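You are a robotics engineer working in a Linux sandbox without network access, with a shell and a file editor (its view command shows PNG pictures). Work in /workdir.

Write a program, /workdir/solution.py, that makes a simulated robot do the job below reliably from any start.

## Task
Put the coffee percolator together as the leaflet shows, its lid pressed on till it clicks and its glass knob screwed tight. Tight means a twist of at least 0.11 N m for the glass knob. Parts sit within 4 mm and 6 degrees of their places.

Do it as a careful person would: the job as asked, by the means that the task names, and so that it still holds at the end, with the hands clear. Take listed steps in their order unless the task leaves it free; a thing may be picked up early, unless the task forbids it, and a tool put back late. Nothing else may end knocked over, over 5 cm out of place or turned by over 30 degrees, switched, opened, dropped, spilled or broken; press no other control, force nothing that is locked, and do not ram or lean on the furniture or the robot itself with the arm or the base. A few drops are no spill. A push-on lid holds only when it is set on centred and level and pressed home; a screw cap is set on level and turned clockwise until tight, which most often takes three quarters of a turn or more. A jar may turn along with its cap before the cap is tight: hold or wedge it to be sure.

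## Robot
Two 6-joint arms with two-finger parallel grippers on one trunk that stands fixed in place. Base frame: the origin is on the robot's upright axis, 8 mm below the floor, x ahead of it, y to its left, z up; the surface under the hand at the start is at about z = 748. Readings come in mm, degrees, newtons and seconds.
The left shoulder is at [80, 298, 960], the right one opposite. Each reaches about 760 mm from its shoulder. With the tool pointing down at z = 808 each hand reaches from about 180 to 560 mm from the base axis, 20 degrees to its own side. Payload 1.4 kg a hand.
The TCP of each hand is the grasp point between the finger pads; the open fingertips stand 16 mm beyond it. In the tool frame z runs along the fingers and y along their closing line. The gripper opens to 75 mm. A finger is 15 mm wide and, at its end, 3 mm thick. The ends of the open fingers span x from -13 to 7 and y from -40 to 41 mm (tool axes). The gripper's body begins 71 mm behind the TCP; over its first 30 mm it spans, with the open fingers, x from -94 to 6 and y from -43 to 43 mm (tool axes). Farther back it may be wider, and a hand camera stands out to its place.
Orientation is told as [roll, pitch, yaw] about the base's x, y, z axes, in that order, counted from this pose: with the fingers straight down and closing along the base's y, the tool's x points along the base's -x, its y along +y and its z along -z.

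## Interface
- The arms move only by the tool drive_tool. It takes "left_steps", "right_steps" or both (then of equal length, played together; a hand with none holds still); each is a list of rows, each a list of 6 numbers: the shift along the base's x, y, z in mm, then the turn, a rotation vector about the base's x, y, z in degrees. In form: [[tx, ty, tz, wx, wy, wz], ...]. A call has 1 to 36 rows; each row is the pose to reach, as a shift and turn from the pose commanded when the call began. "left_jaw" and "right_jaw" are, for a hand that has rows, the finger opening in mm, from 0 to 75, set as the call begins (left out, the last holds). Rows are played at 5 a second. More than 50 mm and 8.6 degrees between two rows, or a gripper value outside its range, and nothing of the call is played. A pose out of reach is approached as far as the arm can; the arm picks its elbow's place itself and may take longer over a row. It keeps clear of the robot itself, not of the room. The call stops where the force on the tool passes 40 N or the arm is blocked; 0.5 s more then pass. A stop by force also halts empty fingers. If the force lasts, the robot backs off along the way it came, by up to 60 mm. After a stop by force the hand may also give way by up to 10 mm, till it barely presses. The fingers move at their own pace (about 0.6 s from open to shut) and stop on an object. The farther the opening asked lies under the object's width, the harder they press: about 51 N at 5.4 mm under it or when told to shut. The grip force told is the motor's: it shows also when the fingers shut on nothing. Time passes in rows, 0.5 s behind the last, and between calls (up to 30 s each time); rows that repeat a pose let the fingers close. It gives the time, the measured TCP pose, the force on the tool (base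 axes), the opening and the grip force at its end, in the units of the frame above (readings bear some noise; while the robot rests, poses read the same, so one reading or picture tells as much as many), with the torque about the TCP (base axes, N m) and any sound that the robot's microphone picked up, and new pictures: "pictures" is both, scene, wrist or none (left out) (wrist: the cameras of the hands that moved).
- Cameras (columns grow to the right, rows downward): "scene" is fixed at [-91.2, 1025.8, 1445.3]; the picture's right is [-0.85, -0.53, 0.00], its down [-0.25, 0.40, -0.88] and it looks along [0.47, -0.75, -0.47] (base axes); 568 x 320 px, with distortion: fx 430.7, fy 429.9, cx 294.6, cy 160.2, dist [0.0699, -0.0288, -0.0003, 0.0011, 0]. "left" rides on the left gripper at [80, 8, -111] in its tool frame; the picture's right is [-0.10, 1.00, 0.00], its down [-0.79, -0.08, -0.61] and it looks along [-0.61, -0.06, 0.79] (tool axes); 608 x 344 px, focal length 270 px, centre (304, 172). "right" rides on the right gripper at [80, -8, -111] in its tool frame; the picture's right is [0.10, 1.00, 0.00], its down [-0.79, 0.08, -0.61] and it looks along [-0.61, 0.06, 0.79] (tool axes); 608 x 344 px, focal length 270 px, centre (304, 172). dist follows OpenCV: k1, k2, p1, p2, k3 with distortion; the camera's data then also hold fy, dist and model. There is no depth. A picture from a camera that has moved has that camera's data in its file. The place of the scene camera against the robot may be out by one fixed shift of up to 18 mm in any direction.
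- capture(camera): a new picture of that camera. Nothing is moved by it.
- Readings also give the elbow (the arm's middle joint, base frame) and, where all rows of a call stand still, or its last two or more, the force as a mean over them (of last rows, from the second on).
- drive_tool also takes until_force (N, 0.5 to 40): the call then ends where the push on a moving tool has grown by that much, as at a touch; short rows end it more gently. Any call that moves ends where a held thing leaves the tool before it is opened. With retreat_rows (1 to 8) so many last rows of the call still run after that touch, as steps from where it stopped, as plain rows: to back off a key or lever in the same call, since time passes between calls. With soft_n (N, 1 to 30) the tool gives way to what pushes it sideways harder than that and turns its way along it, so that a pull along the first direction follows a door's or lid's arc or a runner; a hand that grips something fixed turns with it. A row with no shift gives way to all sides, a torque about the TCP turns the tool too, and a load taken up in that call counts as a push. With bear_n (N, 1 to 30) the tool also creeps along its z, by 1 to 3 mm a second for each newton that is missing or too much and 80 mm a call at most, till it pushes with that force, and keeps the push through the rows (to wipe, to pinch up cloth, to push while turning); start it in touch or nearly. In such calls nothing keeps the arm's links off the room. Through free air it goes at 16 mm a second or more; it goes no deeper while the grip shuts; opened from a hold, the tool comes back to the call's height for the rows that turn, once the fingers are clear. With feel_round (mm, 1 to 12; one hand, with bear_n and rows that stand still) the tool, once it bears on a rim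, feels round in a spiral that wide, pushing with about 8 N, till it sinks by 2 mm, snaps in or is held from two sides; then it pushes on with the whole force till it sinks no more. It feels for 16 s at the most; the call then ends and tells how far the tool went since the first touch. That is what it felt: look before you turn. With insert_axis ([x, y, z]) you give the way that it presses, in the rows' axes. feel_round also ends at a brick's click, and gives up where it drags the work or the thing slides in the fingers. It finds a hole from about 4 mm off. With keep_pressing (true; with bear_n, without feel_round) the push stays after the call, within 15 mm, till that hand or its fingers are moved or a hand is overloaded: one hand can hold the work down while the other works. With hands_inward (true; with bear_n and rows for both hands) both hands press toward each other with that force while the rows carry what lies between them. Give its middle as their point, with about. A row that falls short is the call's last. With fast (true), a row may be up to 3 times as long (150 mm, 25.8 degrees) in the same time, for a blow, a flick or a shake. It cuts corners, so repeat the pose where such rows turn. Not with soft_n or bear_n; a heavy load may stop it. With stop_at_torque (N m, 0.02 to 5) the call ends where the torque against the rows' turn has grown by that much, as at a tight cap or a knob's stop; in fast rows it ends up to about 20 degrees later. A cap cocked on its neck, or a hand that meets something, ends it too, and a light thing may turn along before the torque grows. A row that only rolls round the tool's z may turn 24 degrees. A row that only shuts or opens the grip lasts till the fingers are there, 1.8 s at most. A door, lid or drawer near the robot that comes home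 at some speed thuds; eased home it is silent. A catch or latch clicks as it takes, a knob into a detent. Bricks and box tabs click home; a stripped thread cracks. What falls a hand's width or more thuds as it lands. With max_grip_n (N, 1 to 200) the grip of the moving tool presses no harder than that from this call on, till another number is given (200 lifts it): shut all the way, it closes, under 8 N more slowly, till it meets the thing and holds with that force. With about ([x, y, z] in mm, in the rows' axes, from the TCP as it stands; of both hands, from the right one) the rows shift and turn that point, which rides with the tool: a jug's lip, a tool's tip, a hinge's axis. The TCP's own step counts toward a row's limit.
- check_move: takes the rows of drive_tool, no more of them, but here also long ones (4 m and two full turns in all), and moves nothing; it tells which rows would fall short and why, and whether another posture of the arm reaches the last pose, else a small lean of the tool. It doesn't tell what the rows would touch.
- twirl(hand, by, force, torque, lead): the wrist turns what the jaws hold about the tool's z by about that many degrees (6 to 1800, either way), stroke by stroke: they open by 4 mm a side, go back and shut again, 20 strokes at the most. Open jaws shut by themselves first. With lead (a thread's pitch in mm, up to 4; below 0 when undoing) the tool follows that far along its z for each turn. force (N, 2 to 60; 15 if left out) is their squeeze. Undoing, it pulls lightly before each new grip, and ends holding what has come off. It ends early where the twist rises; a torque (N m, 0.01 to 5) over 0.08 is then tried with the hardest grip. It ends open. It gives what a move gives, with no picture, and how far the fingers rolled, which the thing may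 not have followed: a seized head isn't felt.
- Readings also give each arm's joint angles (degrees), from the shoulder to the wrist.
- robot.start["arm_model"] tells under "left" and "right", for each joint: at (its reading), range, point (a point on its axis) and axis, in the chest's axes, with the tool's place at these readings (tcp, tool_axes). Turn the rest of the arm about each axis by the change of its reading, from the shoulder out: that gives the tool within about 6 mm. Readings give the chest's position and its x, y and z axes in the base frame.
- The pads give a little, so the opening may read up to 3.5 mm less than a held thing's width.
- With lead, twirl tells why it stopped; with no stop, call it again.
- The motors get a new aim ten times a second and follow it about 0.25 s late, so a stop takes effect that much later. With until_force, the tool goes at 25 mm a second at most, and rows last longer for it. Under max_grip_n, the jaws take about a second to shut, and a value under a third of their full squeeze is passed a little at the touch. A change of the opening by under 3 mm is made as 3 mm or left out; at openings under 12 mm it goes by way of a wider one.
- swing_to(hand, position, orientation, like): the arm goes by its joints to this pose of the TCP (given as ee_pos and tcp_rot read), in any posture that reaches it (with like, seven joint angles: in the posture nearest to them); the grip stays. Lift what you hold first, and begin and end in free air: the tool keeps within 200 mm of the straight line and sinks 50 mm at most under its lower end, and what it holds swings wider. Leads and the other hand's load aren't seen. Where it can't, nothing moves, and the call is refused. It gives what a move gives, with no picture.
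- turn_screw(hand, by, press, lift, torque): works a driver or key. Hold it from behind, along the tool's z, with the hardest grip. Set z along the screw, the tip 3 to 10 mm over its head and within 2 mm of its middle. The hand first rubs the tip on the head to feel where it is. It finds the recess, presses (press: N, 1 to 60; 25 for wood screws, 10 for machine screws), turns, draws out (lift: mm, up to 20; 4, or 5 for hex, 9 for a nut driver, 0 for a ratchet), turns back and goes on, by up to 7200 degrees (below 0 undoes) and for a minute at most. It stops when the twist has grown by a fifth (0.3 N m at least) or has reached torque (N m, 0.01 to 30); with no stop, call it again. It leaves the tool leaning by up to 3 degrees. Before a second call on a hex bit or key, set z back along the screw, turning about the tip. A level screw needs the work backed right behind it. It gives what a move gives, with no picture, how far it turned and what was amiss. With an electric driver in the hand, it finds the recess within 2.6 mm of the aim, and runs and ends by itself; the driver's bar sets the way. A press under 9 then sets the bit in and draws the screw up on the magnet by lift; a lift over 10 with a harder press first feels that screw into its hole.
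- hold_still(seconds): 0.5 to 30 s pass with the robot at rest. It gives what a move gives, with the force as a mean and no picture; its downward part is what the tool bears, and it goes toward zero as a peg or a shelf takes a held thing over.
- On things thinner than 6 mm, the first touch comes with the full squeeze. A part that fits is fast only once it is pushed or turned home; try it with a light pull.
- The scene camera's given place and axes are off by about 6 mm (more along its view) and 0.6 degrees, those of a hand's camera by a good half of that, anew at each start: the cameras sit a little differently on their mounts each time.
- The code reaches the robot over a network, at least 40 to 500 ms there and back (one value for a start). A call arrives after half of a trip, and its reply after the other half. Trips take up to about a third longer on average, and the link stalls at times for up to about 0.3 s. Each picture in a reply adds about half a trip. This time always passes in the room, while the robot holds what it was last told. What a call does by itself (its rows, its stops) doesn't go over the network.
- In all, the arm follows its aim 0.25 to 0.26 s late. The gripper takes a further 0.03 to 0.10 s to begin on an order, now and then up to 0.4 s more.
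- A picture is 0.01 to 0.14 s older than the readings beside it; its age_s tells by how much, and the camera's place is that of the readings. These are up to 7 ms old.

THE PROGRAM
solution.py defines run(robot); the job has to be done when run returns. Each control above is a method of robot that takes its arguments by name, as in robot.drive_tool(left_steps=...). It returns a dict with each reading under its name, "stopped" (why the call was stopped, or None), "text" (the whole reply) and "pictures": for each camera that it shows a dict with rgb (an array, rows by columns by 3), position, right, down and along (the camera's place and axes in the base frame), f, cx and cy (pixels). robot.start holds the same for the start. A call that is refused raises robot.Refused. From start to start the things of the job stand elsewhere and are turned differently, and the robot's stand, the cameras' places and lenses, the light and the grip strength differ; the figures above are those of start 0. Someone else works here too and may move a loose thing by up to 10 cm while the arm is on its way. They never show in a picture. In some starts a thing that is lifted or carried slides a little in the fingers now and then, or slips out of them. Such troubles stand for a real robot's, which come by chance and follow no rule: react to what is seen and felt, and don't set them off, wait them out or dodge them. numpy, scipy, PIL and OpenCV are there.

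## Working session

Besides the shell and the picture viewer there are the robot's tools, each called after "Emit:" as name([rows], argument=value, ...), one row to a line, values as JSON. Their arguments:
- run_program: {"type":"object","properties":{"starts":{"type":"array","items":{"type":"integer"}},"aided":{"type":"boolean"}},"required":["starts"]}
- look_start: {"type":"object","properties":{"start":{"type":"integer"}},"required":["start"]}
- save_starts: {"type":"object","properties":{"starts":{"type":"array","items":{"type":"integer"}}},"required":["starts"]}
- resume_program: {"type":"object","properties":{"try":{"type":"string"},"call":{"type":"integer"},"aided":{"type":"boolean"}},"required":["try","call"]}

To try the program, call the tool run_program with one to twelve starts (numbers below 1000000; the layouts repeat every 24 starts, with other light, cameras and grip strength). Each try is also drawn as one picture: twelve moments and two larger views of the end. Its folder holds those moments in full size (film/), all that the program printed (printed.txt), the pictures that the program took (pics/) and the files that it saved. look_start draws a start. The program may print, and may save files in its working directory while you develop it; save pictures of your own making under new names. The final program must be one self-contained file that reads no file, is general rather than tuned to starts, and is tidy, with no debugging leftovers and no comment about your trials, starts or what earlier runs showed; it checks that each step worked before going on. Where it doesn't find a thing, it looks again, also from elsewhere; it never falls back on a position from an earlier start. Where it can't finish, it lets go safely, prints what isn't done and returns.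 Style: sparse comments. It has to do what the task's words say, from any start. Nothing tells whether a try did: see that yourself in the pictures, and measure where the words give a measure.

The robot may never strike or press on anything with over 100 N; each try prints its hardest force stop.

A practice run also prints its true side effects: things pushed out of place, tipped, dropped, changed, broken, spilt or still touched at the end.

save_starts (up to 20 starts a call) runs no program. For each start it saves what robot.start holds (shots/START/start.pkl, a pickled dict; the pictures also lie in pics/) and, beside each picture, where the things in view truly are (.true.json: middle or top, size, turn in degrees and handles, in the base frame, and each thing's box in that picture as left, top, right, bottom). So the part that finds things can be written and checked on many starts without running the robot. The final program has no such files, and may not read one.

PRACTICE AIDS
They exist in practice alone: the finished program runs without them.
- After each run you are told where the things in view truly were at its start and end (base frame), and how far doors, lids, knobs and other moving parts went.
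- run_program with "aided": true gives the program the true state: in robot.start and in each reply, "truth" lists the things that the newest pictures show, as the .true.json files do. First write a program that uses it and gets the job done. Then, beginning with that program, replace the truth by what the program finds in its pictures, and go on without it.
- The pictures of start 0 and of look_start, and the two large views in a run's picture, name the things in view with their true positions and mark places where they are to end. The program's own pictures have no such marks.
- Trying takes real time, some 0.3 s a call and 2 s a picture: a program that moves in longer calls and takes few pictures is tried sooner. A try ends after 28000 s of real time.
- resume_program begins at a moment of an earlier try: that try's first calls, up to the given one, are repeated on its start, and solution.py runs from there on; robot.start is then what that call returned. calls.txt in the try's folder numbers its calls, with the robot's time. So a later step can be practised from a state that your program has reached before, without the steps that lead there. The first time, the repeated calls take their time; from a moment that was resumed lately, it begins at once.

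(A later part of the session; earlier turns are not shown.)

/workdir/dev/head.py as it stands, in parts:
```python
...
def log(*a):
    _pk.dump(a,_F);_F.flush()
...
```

```bash
cd /workdir; cp -r mod mod_050; cat > dev/fine.py <<'E'
import sys,glob,re
for d in sorted(glob.glob('/workdir/runs/%s_*'%sys.argv[1])):
    t=open(d+'/log.txt').read()
    tw=[(int(m[1]),float(m[2].split(',')[2])) for m in re.finditer(r'twist \d+ (\d+) \[(.*?)\]',t)]
    free=sorted(x[1] for x in tw if x[0]==6)
    pl=re.findall(r'seat plat.*T\[(.*?)\] t(\d+)',t)
    kn=re.findall(r'seat knob.*T\[(.*?)\] t(\d+)',t)
    print(d.split('_')[-1][5:],'free',free and free[len(free)//2],'last',tw[-3:],'plate',pl and pl[-1][0].split(),'knob',kn and kn[-1][0].split()[2],re.findall(r'heard: (\w+)',t),[t.count('held '+k) for k in('spri','bask','filt','plat','lid','seal','knob')],'tamp',t.count(' tamp'))
E
python3 dev/fine.py 050; python3 dev/fine.py 049
```

```text
284 free 0.08 last [(6, 0.06), (6, 0.28), (16, 0.31)] plate ['-0.7', '-1.', '130.'] knob 170. ['snap'] [5, 5, 7, 3, 3, 4, 6] tamp 0
287 free 0.08 last [(6, 0.29), (16, 0.22), (22, 0.34)] plate ['-1.3', '0.5', '130.'] knob 170. ['snap'] [4, 4, 7, 3, 3, 4, 4] tamp 1
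288 free 0.07 last [(6, 0.06), (6, 0.27), (16, 0.34)] plate ['-1.2', '0.2', '130.'] knob 170. ['snap'] [7, 3, 10, 4, 3, 3, 4] tamp 0
289 free 0.07 last [(6, 0.09), (6, 0.26), (16, 0.36)] plate ['-1.4', '0.1', '129.'] knob 170. ['snap'] [4, 4, 5, 3, 3, 4, 5] tamp 0
290 free 0.06 last [(6, 0.08), (6, 0.23), (16, 0.36)] plate ['-0.2', '1.3', '129.'] knob 170. ['snap'] [3, 4, 5, 5, 3, 3, 4] tamp 0
291 free 0.09 last [(6, 0.09), (6, 0.26), (16, 0.33)] plate ['-0.4', '1.3', '129.'] knob 170. ['snap'] [7, 4, 7, 3, 4, 4, 3] tamp 0
292 free 0.07 last [(6, 0.07), (6, 0.27), (16, 0.34)] plate ['-1.3', '-0.9', '129.'] knob 170. ['snap'] [5, 4, 10, 7, 3, 5, 4] tamp 0
293 free 0.09 last [(6, 0.06), (6, 0.22), (16, 0.39)] plate ['-0.8', '0.6', '130.'] knob 170. ['snap'] [4, 5, 6, 3, 4, 3, 4] tamp 0
294 free 0.08 last [(6, 0.09), (6, 0.24), (16, 0.36)] plate ['-1.', '1.2', '130.'] knob 171. ['snap'] [4, 4, 6, 4, 3, 3, 4] tamp 0
295 free 0.09 last [(6, 0.08), (6, 0.29), (16, 0.35)] plate ['-1.', '-0.8', '130.'] knob 170. ['snap'] [5, 3, 6, 4, 4, 3, 4] tamp 0
296 free 0.08 last [(6, 0.13), (6, 0.27), (16, 0.37)] plate ['-0.7', '1.8', '130.'] knob 170. ['snap'] [5, 3, 7, 4, 4, 4, 5] tamp 0
299 free 0.08 last [(6, 0.03), (6, 0.31), (16, 0.41)] plate ['-2.1', '-0.3', '130.'] knob 170. ['snap'] [3, 4, 6, 4, 3, 4, 7] tamp 0
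249 free 0.08 last [(6, 0.08), (6, 0.24), (16, 0.33)] plate ['-1.3', '0.8', '129.'] knob 170. ['snap'] [5, 3, 6, 3, 3, 3, 4] tamp 0
276 free 0.08 last [(16, 0.17), (22, 0.21), (28, 0.29)] plate ['-1.4', '-0.2', '130.'] knob 170. ['snap'] [4, 4, 8, 5, 3, 4, 3] tamp 0
277 free 0.09 last [(6, 0.12), (6, 0.26), (16, 0.34)] plate ['-0.7', '-1.1', '130.'] knob 170. ['snap'] [4, 5, 7, 4, 4, 4, 3] tamp 0
278 free 0.08 last [(6, 0.15), (6, 0.24), (16, 0.34)] plate ['-1.7', '-0.1', '130.'] knob 170. ['thud', 'snap'] [3, 5, 10, 4, 6, 7, 4] tamp 0
279 free 0.07 last [(6, 0.11), (6, 0.24), (16, 0.36)] plate ['-2.2', '0.8', '130.'] knob 170. ['snap'] [7, 5, 8, 3, 3, 4, 3] tamp 0
280 free 0.08 last [(6, 0.07), (6, 0.24), (16, 0.3)] plate ['-0.2', '1.6', '130.'] knob 170. ['snap'] [5, 4, 5, 5, 3, 7, 5] tamp 0
281 free 0.09 last [(6, 0.12), (6, 0.26), (16, 0.31)] plate ['-0.4', '0.3', '130.'] knob 170. ['snap'] [4, 4, 6, 5, 3, 3, 4] tamp 0
282 free 0.08 last [(6, 0.25), (16, 0.26), (22, 0.28)] plate ['-1.1', '0.3', '130.'] knob 170. ['snap'] [6, 3, 6, 4, 3, 5, 3] tamp 0
283 free 0.08 last [(6, 0.08), (6, 0.24), (16, 0.31)] plate ['-3.', '-1.8', '130.'] knob 170. ['snap'] [3, 3, 5, 4, 5, 4, 5] tamp 0
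284 free [] last [] plate [] knob [] ['thud'] [17, 4, 0, 0, 0, 0, 0] tamp 0
285 free 0.07 last [(6, 0.04), (6, 0.26), (16, 0.34)] plate ['-0.8', '0.4', '130.'] knob 171. ['snap'] [5, 3, 6, 3, 3, 3, 3] tamp 0
286 free 0.09 last [(6, 0.22), (16, 0.21), (22, 0.32)] plate ['-2.1', '-0.1', '130.'] knob 170. ['snap'] [4, 3, 5, 3, 3, 3, 3] tamp 0
```

View /workdir/runs/050_start289/film.png

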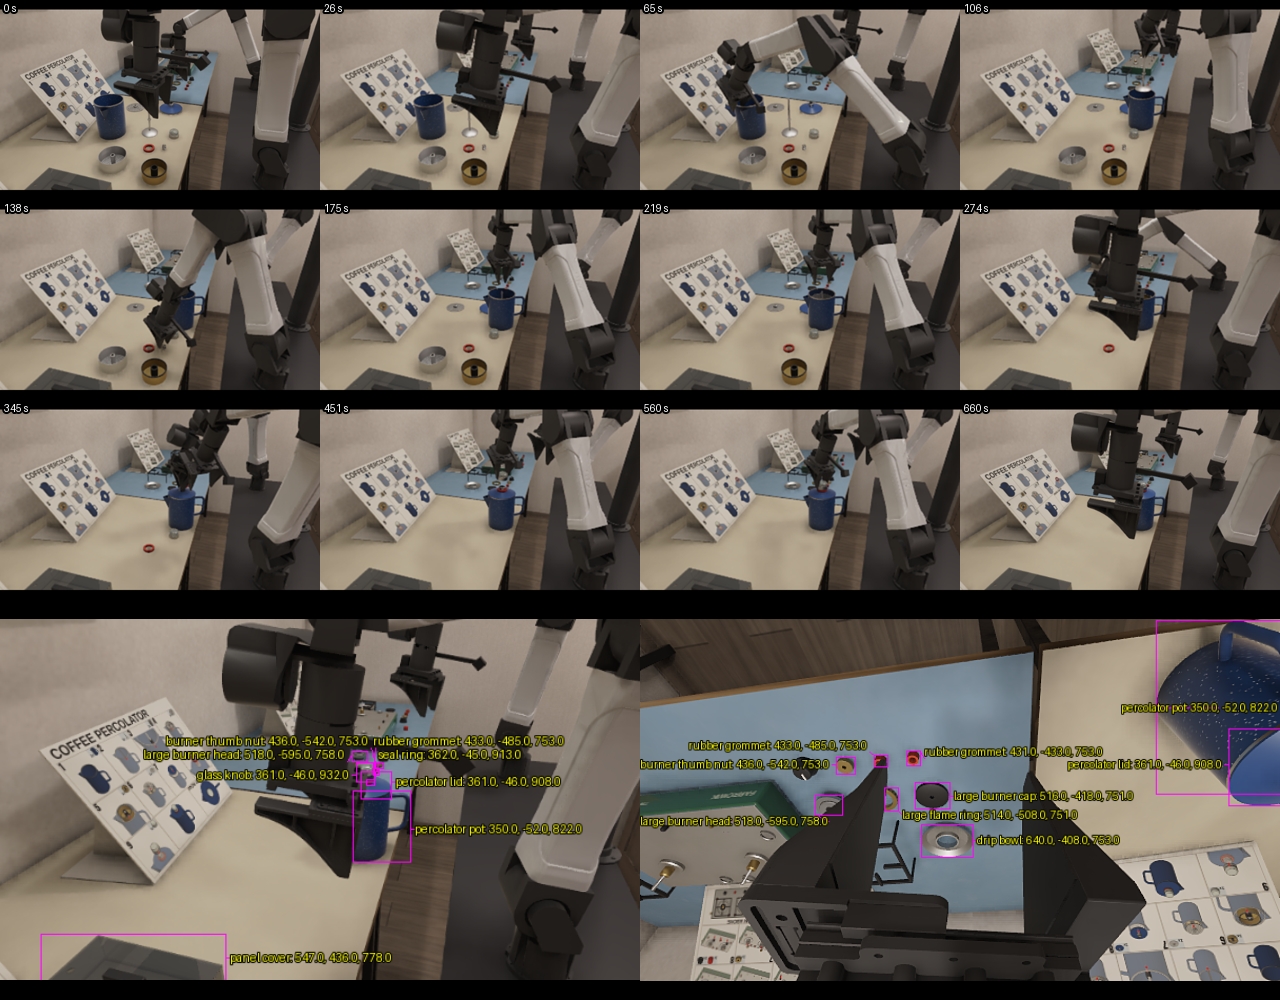

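```bash
cd /workdir && rm -f resume.txt && sh final.sh && python3 dev/unused.py; wc solution.py; cat final.sh
```

```text
def run
local map_table bare 1035
local map_table bare 1039
local map_table bare 1041
130 0
 2033 11834 95453 solution.py
cd /workdir; cat mod/*.py | grep -v '# DEV$' > solution.py; python3 -m py_compile solution.py
```

```bash
cd /workdir && sed -n 1,520p solution.py
```

```text
"""Assembles the coffee percolator with two arms, guided by the hand cameras.

Lengths are in mm, angles in degrees, poses are 4x4 matrices in the base frame.
"""
from contextlib import suppress
from dataclasses import dataclass, field, replace
from functools import cached_property, lru_cache
from itertools import product
from operator import itemgetter

import cv2
import numpy as np
from scipy.spatial import cKDTree
from scipy.spatial.transform import Rotation

RAD = np.pi / 180
UP = np.array([0.0, 0.0, 1.0])
DOWNWARD = np.diag([-1.0, 1.0, -1.0, 1.0])
norm = np.linalg.norm
first = itemgetter(0)


class Setback(Exception):
    """A step did not work out."""


# ---------------------------------------------------------------- geometry

def unit(v):
    return v / (norm(v, axis=-1, keepdims=True) + 1e-12)


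def pose(shift=(0, 0, 0), turn=(0, 0, 0)):
    X = np.eye(4)
    X[:3, :3] = cv2.Rodrigues(np.array(turn, float) * RAD)[0]
    X[:3, 3] = shift
    return X


def motion(step):
    return pose(step[:3], step[3:])


def twist(X):
    return np.r_[X[:3, 3], Rotation.from_matrix(X[:3, :3]).as_rotvec(degrees=True)]


def inv(X):
    return np.linalg.inv(X)


def apply(X, points):
    return np.asarray(points) @ X[:3, :3].T + X[:3, 3]


def shifted(X, shift):
    return pose(shift) @ X


def skew(v):
    return np.array([[0, -v[2], v[1]], [v[2], 0, -v[0]], [-v[1], v[0], 0]])


def carry(source, target):
    """Maps a small motion given in one frame to the same motion in another."""
    X = inv(target) @ source
    M = np.zeros((6, 6))
    M[:3, :3] = M[3:, 3:] = X[:3, :3]
    M[:3, 3:] = skew(X[:3, 3]) @ X[:3, :3] * RAD
    return M


def tool_pose(place, heading, pitch):
    return pose(place, (0, 0, heading)) @ pose(turn=(0, -pitch, 0)) @ DOWNWARD


def bearing(v):
    return np.arctan2(v[..., 1], v[..., 0]) / RAD


def direction(angle):
    angle = np.asarray(angle) * RAD
    return np.stack([np.cos(angle), np.sin(angle), 0 * angle], -1)


def tilt(X):
    return np.arccos(np.clip(X[2, 2], -1, 1)) / RAD


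def distance(A, B):
    return max(norm(B[:3, 3] - A[:3, 3]), 5 * norm(twist(B @ inv(A))[3:]))


def deviation(A, B, point):
    return np.r_[apply(A, point) - apply(B, point), twist(A @ inv(B))[3:]]


def between(A, B, share):
    X = pose(turn=twist(B @ inv(A))[3:] * share) @ A
    X[:3, 3] = A[:3, 3] + (B[:3, 3] - A[:3, 3]) * share
    return X


def grid(*axes):
    return np.stack(np.meshgrid(*axes, indexing="ij"), -1).reshape(-1, len(axes)).astype(float)


def span(reach, step):
    return np.arange(-reach, reach + step / 2, step)


# ---------------------------------------------------------------- the parts

BLUE, GOLD, RED, GREY, WIRE, TABLE = range(8, 14)
POT_HEIGHT = 150.0


@dataclass(eq=False)
class Shape:
    """A solid of revolution. Rims, walls, faces and brows (rims seen only in outline) index its (r, z) profile."""
    name: str
    profile: np.ndarray
    rims: tuple
    walls: tuple
    faces: tuple
    colour: int
    brows: tuple = ()
    rough: float = 0.05

    def __post_init__(self):
        self.profile = np.array(self.profile, float)
        self.radius, self.height = self.profile.max(0)

    def hides(self, points, eye):
        length = norm(eye - points, axis=1, keepdims=True)
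        ray = (eye - points) / length
        r, z = self.profile.T
        dr, dz = (np.roll(self.profile, -1, 0) - self.profile).T
        dz = np.where(abs(dz) < 1e-3, 1e-3, dz)
        r0, r1 = r + dr / dz * (points[:, 2:] - z), dr / dz * ray[:, 2:]
        a = (ray[:, :2] ** 2).sum(1, keepdims=True) - r1 * r1
        b = (points[:, :2] * ray[:, :2]).sum(1, keepdims=True) - r0 * r1
        c = (points[:, :2] ** 2).sum(1, keepdims=True) - r0 * r0
        disc = b * b - a * c
        hidden = np.zeros(len(points), bool)
        for sign in (-1, 1):
            t = (-b + sign * np.sqrt(np.maximum(disc, 0))) / (a + 1e-12)
            s = (points[:, 2:] + t * ray[:, 2:] - z) / dz
            hidden |= ((disc > 0) & (t > 0.5) & (t < length) & (s >= 0) & (s <= 1)).any(1)
        return hidden

    def edges(self, eye, step):
        """Points and tangents of the edges that are seen from the eye."""
        points, tangents = [], []
        for i in self.rims + self.brows:
            r, z = self.profile[i]
            n = int(np.clip(2 * np.pi * r / step, 8, 160))
            angle = bearing(eye) + (np.arange(n) + 0.5) * 360 / n
            if i in self.brows:
                slopes = np.diff(self.profile[i - 1:i + 2], axis=0)
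                facing = [dz * (direction(angle) @ eye - r) > dr * (eye[2] - z) for dr, dz in slopes]
                angle = angle[facing[0] != facing[1]]
            points.append(r * direction(angle) + z * UP)
            tangents.append(direction(angle + 90))
        away = norm(eye[:2]) + 1e-6
        for i in self.walls:
            (r, z), (dr, dz) = self.profile[i], self.profile[i + 1] - self.profile[i]
            cosine = (r + dr / dz * (eye[2] - z)) / away
            if abs(cosine) < 1:
                n = int(np.clip(np.hypot(dr, dz) * away / norm(eye) / step, 1, 40))
                s = (np.arange(n)[:, None] + 0.5) / n
                for sign in (-1, 1):
                    out = direction(bearing(eye) + sign * np.arccos(cosine) / RAD)
                    points.append((r + s * dr) * out + (z + s * dz) * UP)
                    tangents.append(np.tile(unit(dr * out + dz * UP), (n, 1)))
        points, tangents = np.vstack(points), np.vstack(tangents)
        seen = ~self.hides(points, eye)
        return points[seen], tangents[seen]

    @cached_property
    def skin(self):
        spots = [self.profile[i] * (1 - s) + self.profile[i + 1] * s for i in self.faces for s in (0.3, 0.7)]
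        return np.vstack([r * direction(np.arange(0, 360, 30) + 15 * k) + z * UP for k, (r, z) in enumerate(spots)])

    @cached_property
    def hull(self):
        return np.vstack([r * direction(np.arange(0, 360, 20)) + z * UP for r, z in self.profile])

    @lru_cache(maxsize=4000)
    def pattern(self, away, above):
        """Edges, coloured spots and surrounding table as seen from a camera at (away, 0, above)."""
        eye = np.array([away, 0.0, above])
        around = (self.radius + 8) * direction(np.arange(0, 360, 24))
        step = np.clip(self.radius / 5, 2, 10)
        return *self.edges(eye, step), self.skin[~self.hides(self.skin, eye)], around[~self.hides(around, eye)]


POT = Shape("pot", [(0, 0), (55, 0), (55, 146.7), (56, 146.7), (56, 150), (52.4, 150), (52.4, 90), (52.4, 3), (0, 3)],
            (1, 3, 4, 5), (1,), (1, 5), BLUE)
STEM = Shape("stem", [(0, 0), (34, 1), (22, 8), (3.9, 12), (3.9, 63), (7.2, 63), (7.2, 66), (3.9, 66), (3.9, 154.5),
                      (2, 157), (0, 157)], (1, 5, 6, 9), (3, 7, 8), (1, 2), GREY)
SPRING = Shape("spring", [(5.1, 1.3), (6.6, 1.3), (6.6, 18.7), (5.1, 18.7)], (1, 2), (1,), (1, 2), WIRE, rough=0.2)
BASKET = Shape("basket", [(4.5, 0), (44.5, 0), (44.5, 40), (43.1, 40), (43.1, 2), (7.3, 2), (7.3, 39.5), (4.5, 39.5)],
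               (1, 2, 3, 6, 7), (1, 5), (3, 4), GREY)
FILTER = Shape("filter", [(8, 0), (38, 0), (38, 30.3), (39.5, 30.3), (39.5, 33), (36.5, 33), (36.5, 2), (10.8, 2),
                          (10.8, 33), (8, 33)], (1, 3, 4, 5, 7, 8), (1, 7), (1, 5, 6), GOLD)
PLATE = Shape("plate", [(4.3, 0), (45.3, 0), (45.3, 3), (10.7, 3), (10.7, 14), (4.3, 14)], (1, 2, 3, 4, 5), (3,), (2,), GREY)
LID = Shape("lid", [(51.5, 0), (51.5, 8), (56.3, 8), (56.3, 10.2), (22, 20.5), (13, 20.5), (13, 36), (11, 38),
                    (8.7, 38.2), (8.7, 18)], (0, 3, 7, 8), (5,), (3,), BLUE)
CLOSED_POT = Shape("pot", [*POT.profile[:5], *(LID.profile[2:] + (0, 142)), (0, 160)], (1, 3, 6, 10, 11), (1, 8), (1, 6), BLUE)
RING = Shape("seal ring", [(14.1, 0), (20.3, 0), (20.3, 8), (14.1, 8)], (0, 1, 2, 3), (1,), (1, 2), RED)
KNOB = Shape("knob", [(0, 0), (20.4, 0.6), (20.5, 13.3), (19.6, 14), (19.4, 22.5), (16.5, 27.5), (9, 30.5), (0, 31)],
             (1, 2), (1, 3, 4, 5), (3, 4, 5), GREY, (4, 5, 6))
PARTS = (STEM, SPRING, BASKET, FILTER, PLATE, LID, RING, KNOB)


@dataclass(eq=False)
class Thing:
    """A part at a pose, with the pose expected of it and how far it may lie from that."""
    shape: Shape
    X: np.ndarray
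    slack: tuple = (60, 60, 0.2, 0.1, 0.1, 1)
    on_table: bool = True
    pivot: float = 0.0

    def __post_init__(self):
        self.expected = self.X.copy()

    @property
    def spread(self):
        return carry(pose(self.pivot * UP), np.eye(4)) * self.slack

    @property
    def foot(self):
        return self.X[:3, 3]

    @property
    def middle(self):
        return apply(self.X, self.shape.height / 2 * UP)

    @property
    def fallen(self):
        return tilt(self.X) > 45

    @property
    def top(self):
        return apply(self.X, self.shape.height * UP)


# ---------------------------------------------------------------- the arms' build

JOINT_POINTS = np.array([(60, 0, 919.1), (80, 0, 960), (80, 0, 1224), (325, 0, 1284), (325, 0, 1210), (325, 0, 1210)])
JOINT_AXES = np.array([(0, 0, 1), (0, 1, 0), (0, 1, 0), (0, 1, 0), (-1, 0, 0), (0, 0, -1)], float)
LINKS = [pose(step) for step in np.diff(np.vstack([JOINT_POINTS, (281, 0, 1043.7)]), axis=0)]
UPPER_ARM, FOREARM, FULL_STRETCH = 264.0, np.hypot(245, 60), 511.0
TRUNK_FRONT, TRUNK_TOP = 195.0, 1000.0
JOINT_LOW = np.array([-120, -60, -60, -140, -80, -112])
JOINT_HIGH = np.array([120, 112, 70, -5, 80, 112])
OVERRUN = 2.8

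# A finger in the tool frame, y counted from its pad.
FINGER_EDGE = np.array([(6, 20.64, -45), (6, 14.4, -30), (6, 10.19, -20), (6, 6.18, -10), (6, 4.5, 0), (6, 1.83, 15),
                        (6, 0.67, 16), (6, -0.78, 16), (-5, -0.66, 16), (-13, -0.81, 7), (-27, -0.4, -11),
                        (-42, 0.68, -28)]) - (-0.8, 0, 3.2)
FINGER_PIECES = (np.vstack([FINGER_EDGE[3:11], (-27, 4, -14)]),
                 np.array([(6.8, -0.7, -13), (6.8, 6.2, -13), (-27, -0.4, -14), (-27, 4, -14), (6.8, 28, -59),
                           (6.8, 0, -71), (6.8, 20, -71), (-55, 0, -43), (-55, 14, -58), (-55, 0, -71)]),
                 np.array([(-55, 0, -43), (-95, 0, -54), (-95, 6, -54), (-55, 14, -58), (-55, 14, -71), (-95, 0, -71),
                           (-55, 0, -71), (-95, 6, -71)]))
HAND_PIECES = (grid((-94, 6), (-44, 44), (-101, -70)), grid((-80, -8), (-36, 36), (-200, -101)))
CAMERA_PIECES = (np.array([(x, y, z) for x, z in ((104, -121), (88, -101), (68, -117), (84, -137)) for y in (-21, 21)]),
                 grid((-8, 80), (-14, 14), (-140, -120)))


def hand_pieces(opening):
    return [(piece + (0, opening / 2, 0)) * (1, sign, 1) for piece in FINGER_PIECES for sign in (-1, 1)] + list(HAND_PIECES)


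def chain(side, q, errors=None):
    """The frames of the six joints and of the tool, each with a small error of its own if given."""
    if errors is not None:
        q, errors = q + joint_shift(q, errors[:3]), np.r_[0, 0, 0, errors[3:]]
    X = pose(JOINT_POINTS[0] + (0, 300 * side, 0))
    frames = []
    for i in range(7):
        if errors is not None:
            X = X @ motion(errors[6 * i:6 * i + 6])
        frames.append(X)
        if i < 6:
            X = X @ pose(turn=JOINT_AXES[i] * q[i]) @ LINKS[i]
        if i == 5:
            X = X @ DOWNWARD
    return frames


def joint_shift(q, shift):
    """The turns by which the joints shift the tool. They are limited, so the shift fades as the arm stretches."""
    frames = np.array(chain(0, q))
    axes = np.einsum("nij,nj->ni", frames[:6, :3, :3], JOINT_AXES)
    J = np.c_[np.cross(axes, frames[6, :3, 3] - frames[:6, :3, 3]) * RAD, axes]
    turn = np.linalg.solve(J @ J.T + 1e-6 * np.eye(6), J[:, :3] @ shift)
    return turn / max(abs(turn).max() / 10, 1)


def corner(a, b, opposite):
    return np.arccos(np.clip((a * a + b * b - opposite ** 2) / (2 * a * b), -1, 1))


def solve_joints(side, X):
    """Joint angles of the ideal arm for tool poses, and how far these stretch it."""
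    wrist = X[..., :3, 3] - 44 * X[..., :3, 0] - 166.3 * X[..., :3, 2] - (60, 300 * side, 960)
    q1 = bearing(wrist)
    R = X[..., :3, :3] @ DOWNWARD[:3, :3]
    out, across = (np.einsum("...i,...ij->...j", direction(q1 + turn), R) for turn in (0, 90))
    lean = np.arctan2(out[..., 2], R[..., 2, 2])
    q5 = np.arcsin(np.clip(across[..., 2], -1, 1))
    q6 = -np.arctan2(across[..., 0], across[..., 1])
    r, z = norm(wrist[..., :2], axis=-1) - 20 + 74 * np.sin(lean), wrist[..., 2] + 74 * np.cos(lean)
    stretch = np.hypot(r, z)
    q2 = np.arctan2(r, z) - corner(stretch, UPPER_ARM, FOREARM)
    q3 = np.pi - corner(UPPER_ARM, FOREARM, stretch) - np.arctan2(245, 60)
    return np.stack([q1 * RAD, q2, q3, lean - q2 - q3, q5, q6], -1) / RAD, stretch


def link_error_weights():
    """Inverse covariance of the link errors. Most lies in the wrist, and leaves the TCP right at one posture."""
    sigma = np.tile([0.6, 0.6, 0.6, 0.3, 0.2, 0.2], (7, 1))
    sigma[3, 4], sigma[4, 3], sigma[5, 5], sigma[6, 1], sigma[0, 4] = 2.5, 1.5, 2.0, 2.5, 0.4
    frames = chain(0, [0, 26, 4, -30, 0, 0])
    spread = np.eye(42)
    for i in (3, 4, 5):
        spread[:3, 6 * i + 3:6 * i + 6] = -carry(frames[i], pose(frames[6][:3, 3]))[:3, 3:]
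    spread *= sigma.ravel()
    return inv(spread @ spread.T)


LINK_ERROR_WEIGHTS = link_error_weights()


def camera_pose(picture):
    X = pose(picture["position"])
    X[:3, :3] = Rotation.from_matrix(np.array([picture[k] for k in ("right", "down", "along")]).T).as_matrix()
    return X


class Limb:
    """What is known of one arm's true build."""

    def __init__(self, name, start):
        self.name = name
        self.side = 1 if name == "left" else -1
        self.root = np.array([60.0, 300.0 * self.side, 0.0])
        self.errors = np.zeros(42)
        self.mount = self.told_mount = inv(self.read_pose(start)) @ camera_pose(start["pictures"][name])
        self.table_tint = None

    def read_pose(self, reply):
        X = pose(reply[self.name + "_ee_pos"])
        X[:3, :3] = Rotation.from_euler("xyz", reply[self.name + "_tcp_rot"], degrees=True).as_matrix()
        return X @ DOWNWARD

    def read_joints(self, reply):
        return solve_joints(self.side, self.read_pose(reply))[0]

    def tool_at(self, q):
        return chain(self.side, q, self.errors)[6]

    def joints_for(self, X):
        """The joint readings at which the tool truly is at X, or None."""
        ideal = X
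        for _ in range(16):
            q, stretch = solve_joints(self.side, ideal)
            reached = self.tool_at(q)
            if distance(reached, X) < 0.05:
                break
            ideal = X @ inv(reached) @ chain(self.side, q)[6]
        if stretch > 170 and (q > JOINT_LOW - OVERRUN).all() and (q < JOINT_HIGH + OVERRUN).all():
            return q
        return None


# ---------------------------------------------------------------- moving

# How far an aim must lead each joint to overcome its friction, turning backward and forward.
FRICTION = np.array([(0.4, 1.8, 1.3, 1.15, 0.95, 0.8), (0.4, 1.45, 0.6, 1.2, 0.95, 0.7)])
STIFFNESS = np.array([80, 80, 80, 11, 10, 10]) * 1000 * RAD
TAP_FLOOR = np.array([(0.8, 2.6, 1.6, 2.0, 1.7, 1.3), (0.8, 2.1, 0.9, 1.8, 1.7, 1.3)])
TAP_SCATTER = np.array([0.1, 0.1, 0.25, 0.08, 0.06, 0.1])
TAP_GAIN = 0.5
JOINTS = np.arange(6)


class Body:
    """The robot, with its newest readings."""

    def __init__(self, robot):
        self.robot, self.reply = robot, robot.start
        self.heard = ""

    def call(self, control, **arguments):
        try:
            reply = getattr(self.robot, control)(**arguments)
        except self.robot.Refused as refusal:
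            raise Setback(f"a move was refused ({refusal})") from refusal
        self.reply = {**self.reply, **reply}
        self.heard += str(reply.get("heard", ""))
        return self.reply


class Arm(Limb):
    def __init__(self, name, body):
        super().__init__(name, body.reply)
        self.body = body
        self.aim, self.adrift = self.read_pose(body.reply), True
        self.friction, self.tap_floor = FRICTION.copy(), TAP_FLOOR.copy()

    @property
    def q(self):
        return self.read_joints(self.body.reply)

    @property
    def tool(self):
        return self.tool_at(self.q)

    @property
    def opening(self):
        return self.body.reply[self.name + "_opening"]

    @property
    def torque(self):
        return self.body.reply[self.name + "_wrist_torque"][2]

    def levers(self, q, point):
        """The motion of a point that rides with the tool, for a degree of each joint."""
        tool = self.tool_at(q)
        return np.array([deviation(self.tool_at(q + turn), tool, point) for turn in np.eye(6) / 10]).T * 10

    def lead_for(self, q, point, wrench):
        """How far the aims must lead the joints for the tool to exert this force (N) and torque (N mm)."""
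        levers = self.levers(q, point) / [[RAD], [RAD], [RAD], [1], [1], [1]]
        return levers[:len(wrench)].T @ wrench / STIFFNESS

    def loading(self, q):
        """The shoulder's friction grows as the arm reaches out."""
        frames = chain(0, np.r_[0, q[1:]])
        return np.where(JOINTS == 1, (frames[5][0, 3] + frames[6][0, 3] - 80) / 880, 1)

    def rest(self):
        """Makes the present pose the commanded one, if that is not known."""
        if self.adrift:
            reply = self.body.reply
            self.aim = self.read_pose(reply)
            with suppress(Setback):
                self.body.call("swing_to", hand=self.name, position=reply[self.name + "_ee_pos"],
                               orientation=reply[self.name + "_tcp_rot"], like=reply[self.name + "_joint angles"])
                self.adrift = False

    def play(self, aims, jaw=None, **options):
        if jaw is not None:
            options[self.name + "_jaw"] = float(np.clip(jaw, 0, 75))
        for k in range(0, len(aims), 36):
            self.rest()
            poses = [chain(self.side, q.clip(JOINT_LOW - OVERRUN, JOINT_HIGH + OVERRUN))[6] for q in aims[k:k + 36]]
            rows = [[*(X[:3, 3] - self.aim[:3, 3]), *twist(X @ inv(self.aim))[3:]] for X in poses]
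            unsure, self.adrift = self.adrift, True
            reply = self.body.call("drive_tool", fast=True, **{self.name + "_steps": rows}, **options)
            self.aim, self.adrift = poses[-1], unsure or bool(reply["stopped"]) or "approached as far" in reply["text"]
            if reply["stopped"]:
                raise Setback(reply["stopped"])

    def led(self, track):
        """Aims that make the joints run through the track in spite of their friction, and their last directions."""
        steps = np.diff(np.vstack([self.q, track]), axis=0)
        way = np.tanh(steps / (abs(steps).max(1, keepdims=True) + 1e-6) / 0.03)
        lead = way * np.where(way > 0, self.friction[1], self.friction[0]) * [self.loading(q) for q in track]
        return list(track + lead), way[-1] * (abs(steps[-3:].sum(0)) > 0.8)

    def follow(self, track, jaw=None, push=None, free=True, **options):
        aims, way = self.led(track)
        aims += [aims[-1], aims[-1], track[-1]]
        if push is not None:
            aims = [q + self.lead_for(q, *push) for q in aims]
        self.play(aims, jaw, **options)
        if distance(self.tool, self.tool_at(track[-1])) > 40:
            self.adrift = True
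            raise Setback("a pose was not reached")
        if free and push is None and not self.adrift:
            self.friction[(way > 0).astype(int), JOINTS] += 0.25 * ((track[-1] - self.q) * way).clip(-0.6, 0.6)

    def track(self, goals, step):
        """Joint readings along straight lines through the goals."""
        track, start = [], self.tool
        for goal in goals:
            turn = norm(twist(goal @ inv(start))[3:])
            count = int(max(norm(goal[:3, 3] - start[:3, 3]), 6 * turn) / step) + 1
            shares = np.r_[np.arange(1, count), count - 0.3, count] / count
            track += [self.joints_for(between(start, goal, share)) for share in shares]
            start = goal
        if track[-1] is None:
            raise Setback("a pose is out of reach")
        return np.array([q for q in track if q is not None])

    def move(self, *goals, step=40, **options):
        self.follow(self.track(goals, step), **options)

    def nudge(self, goal, point, allowed):
        """Taps the fewest and finest joints until the point is where it would be with the tool at the goal."""
        allowed = np.array(allowed, float)
        self.tap_floor += 0.2 * (TAP_FLOOR - self.tap_floor)
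        astray = norm(deviation(goal, self.tool, point)[:3]) + 8
        for _ in range(12):
            q, error = self.q, deviation(goal, self.tool, point) / allowed
            if abs(error).max() < 1 or norm((error * allowed)[:3]) > astray:
                return
            levers = self.levers(q, point) / allowed[:, None]
            plans = []
            for used in list(product((0, 1), repeat=6))[1:]:
                turn = np.linalg.solve((levers * used).T @ (levers * used) + 0.02 * np.eye(6), (levers * used).T @ error)
                left = abs(levers @ turn - error)
                scatter = norm(levers * used * (TAP_SCATTER + 0.2 * abs(turn)))
```

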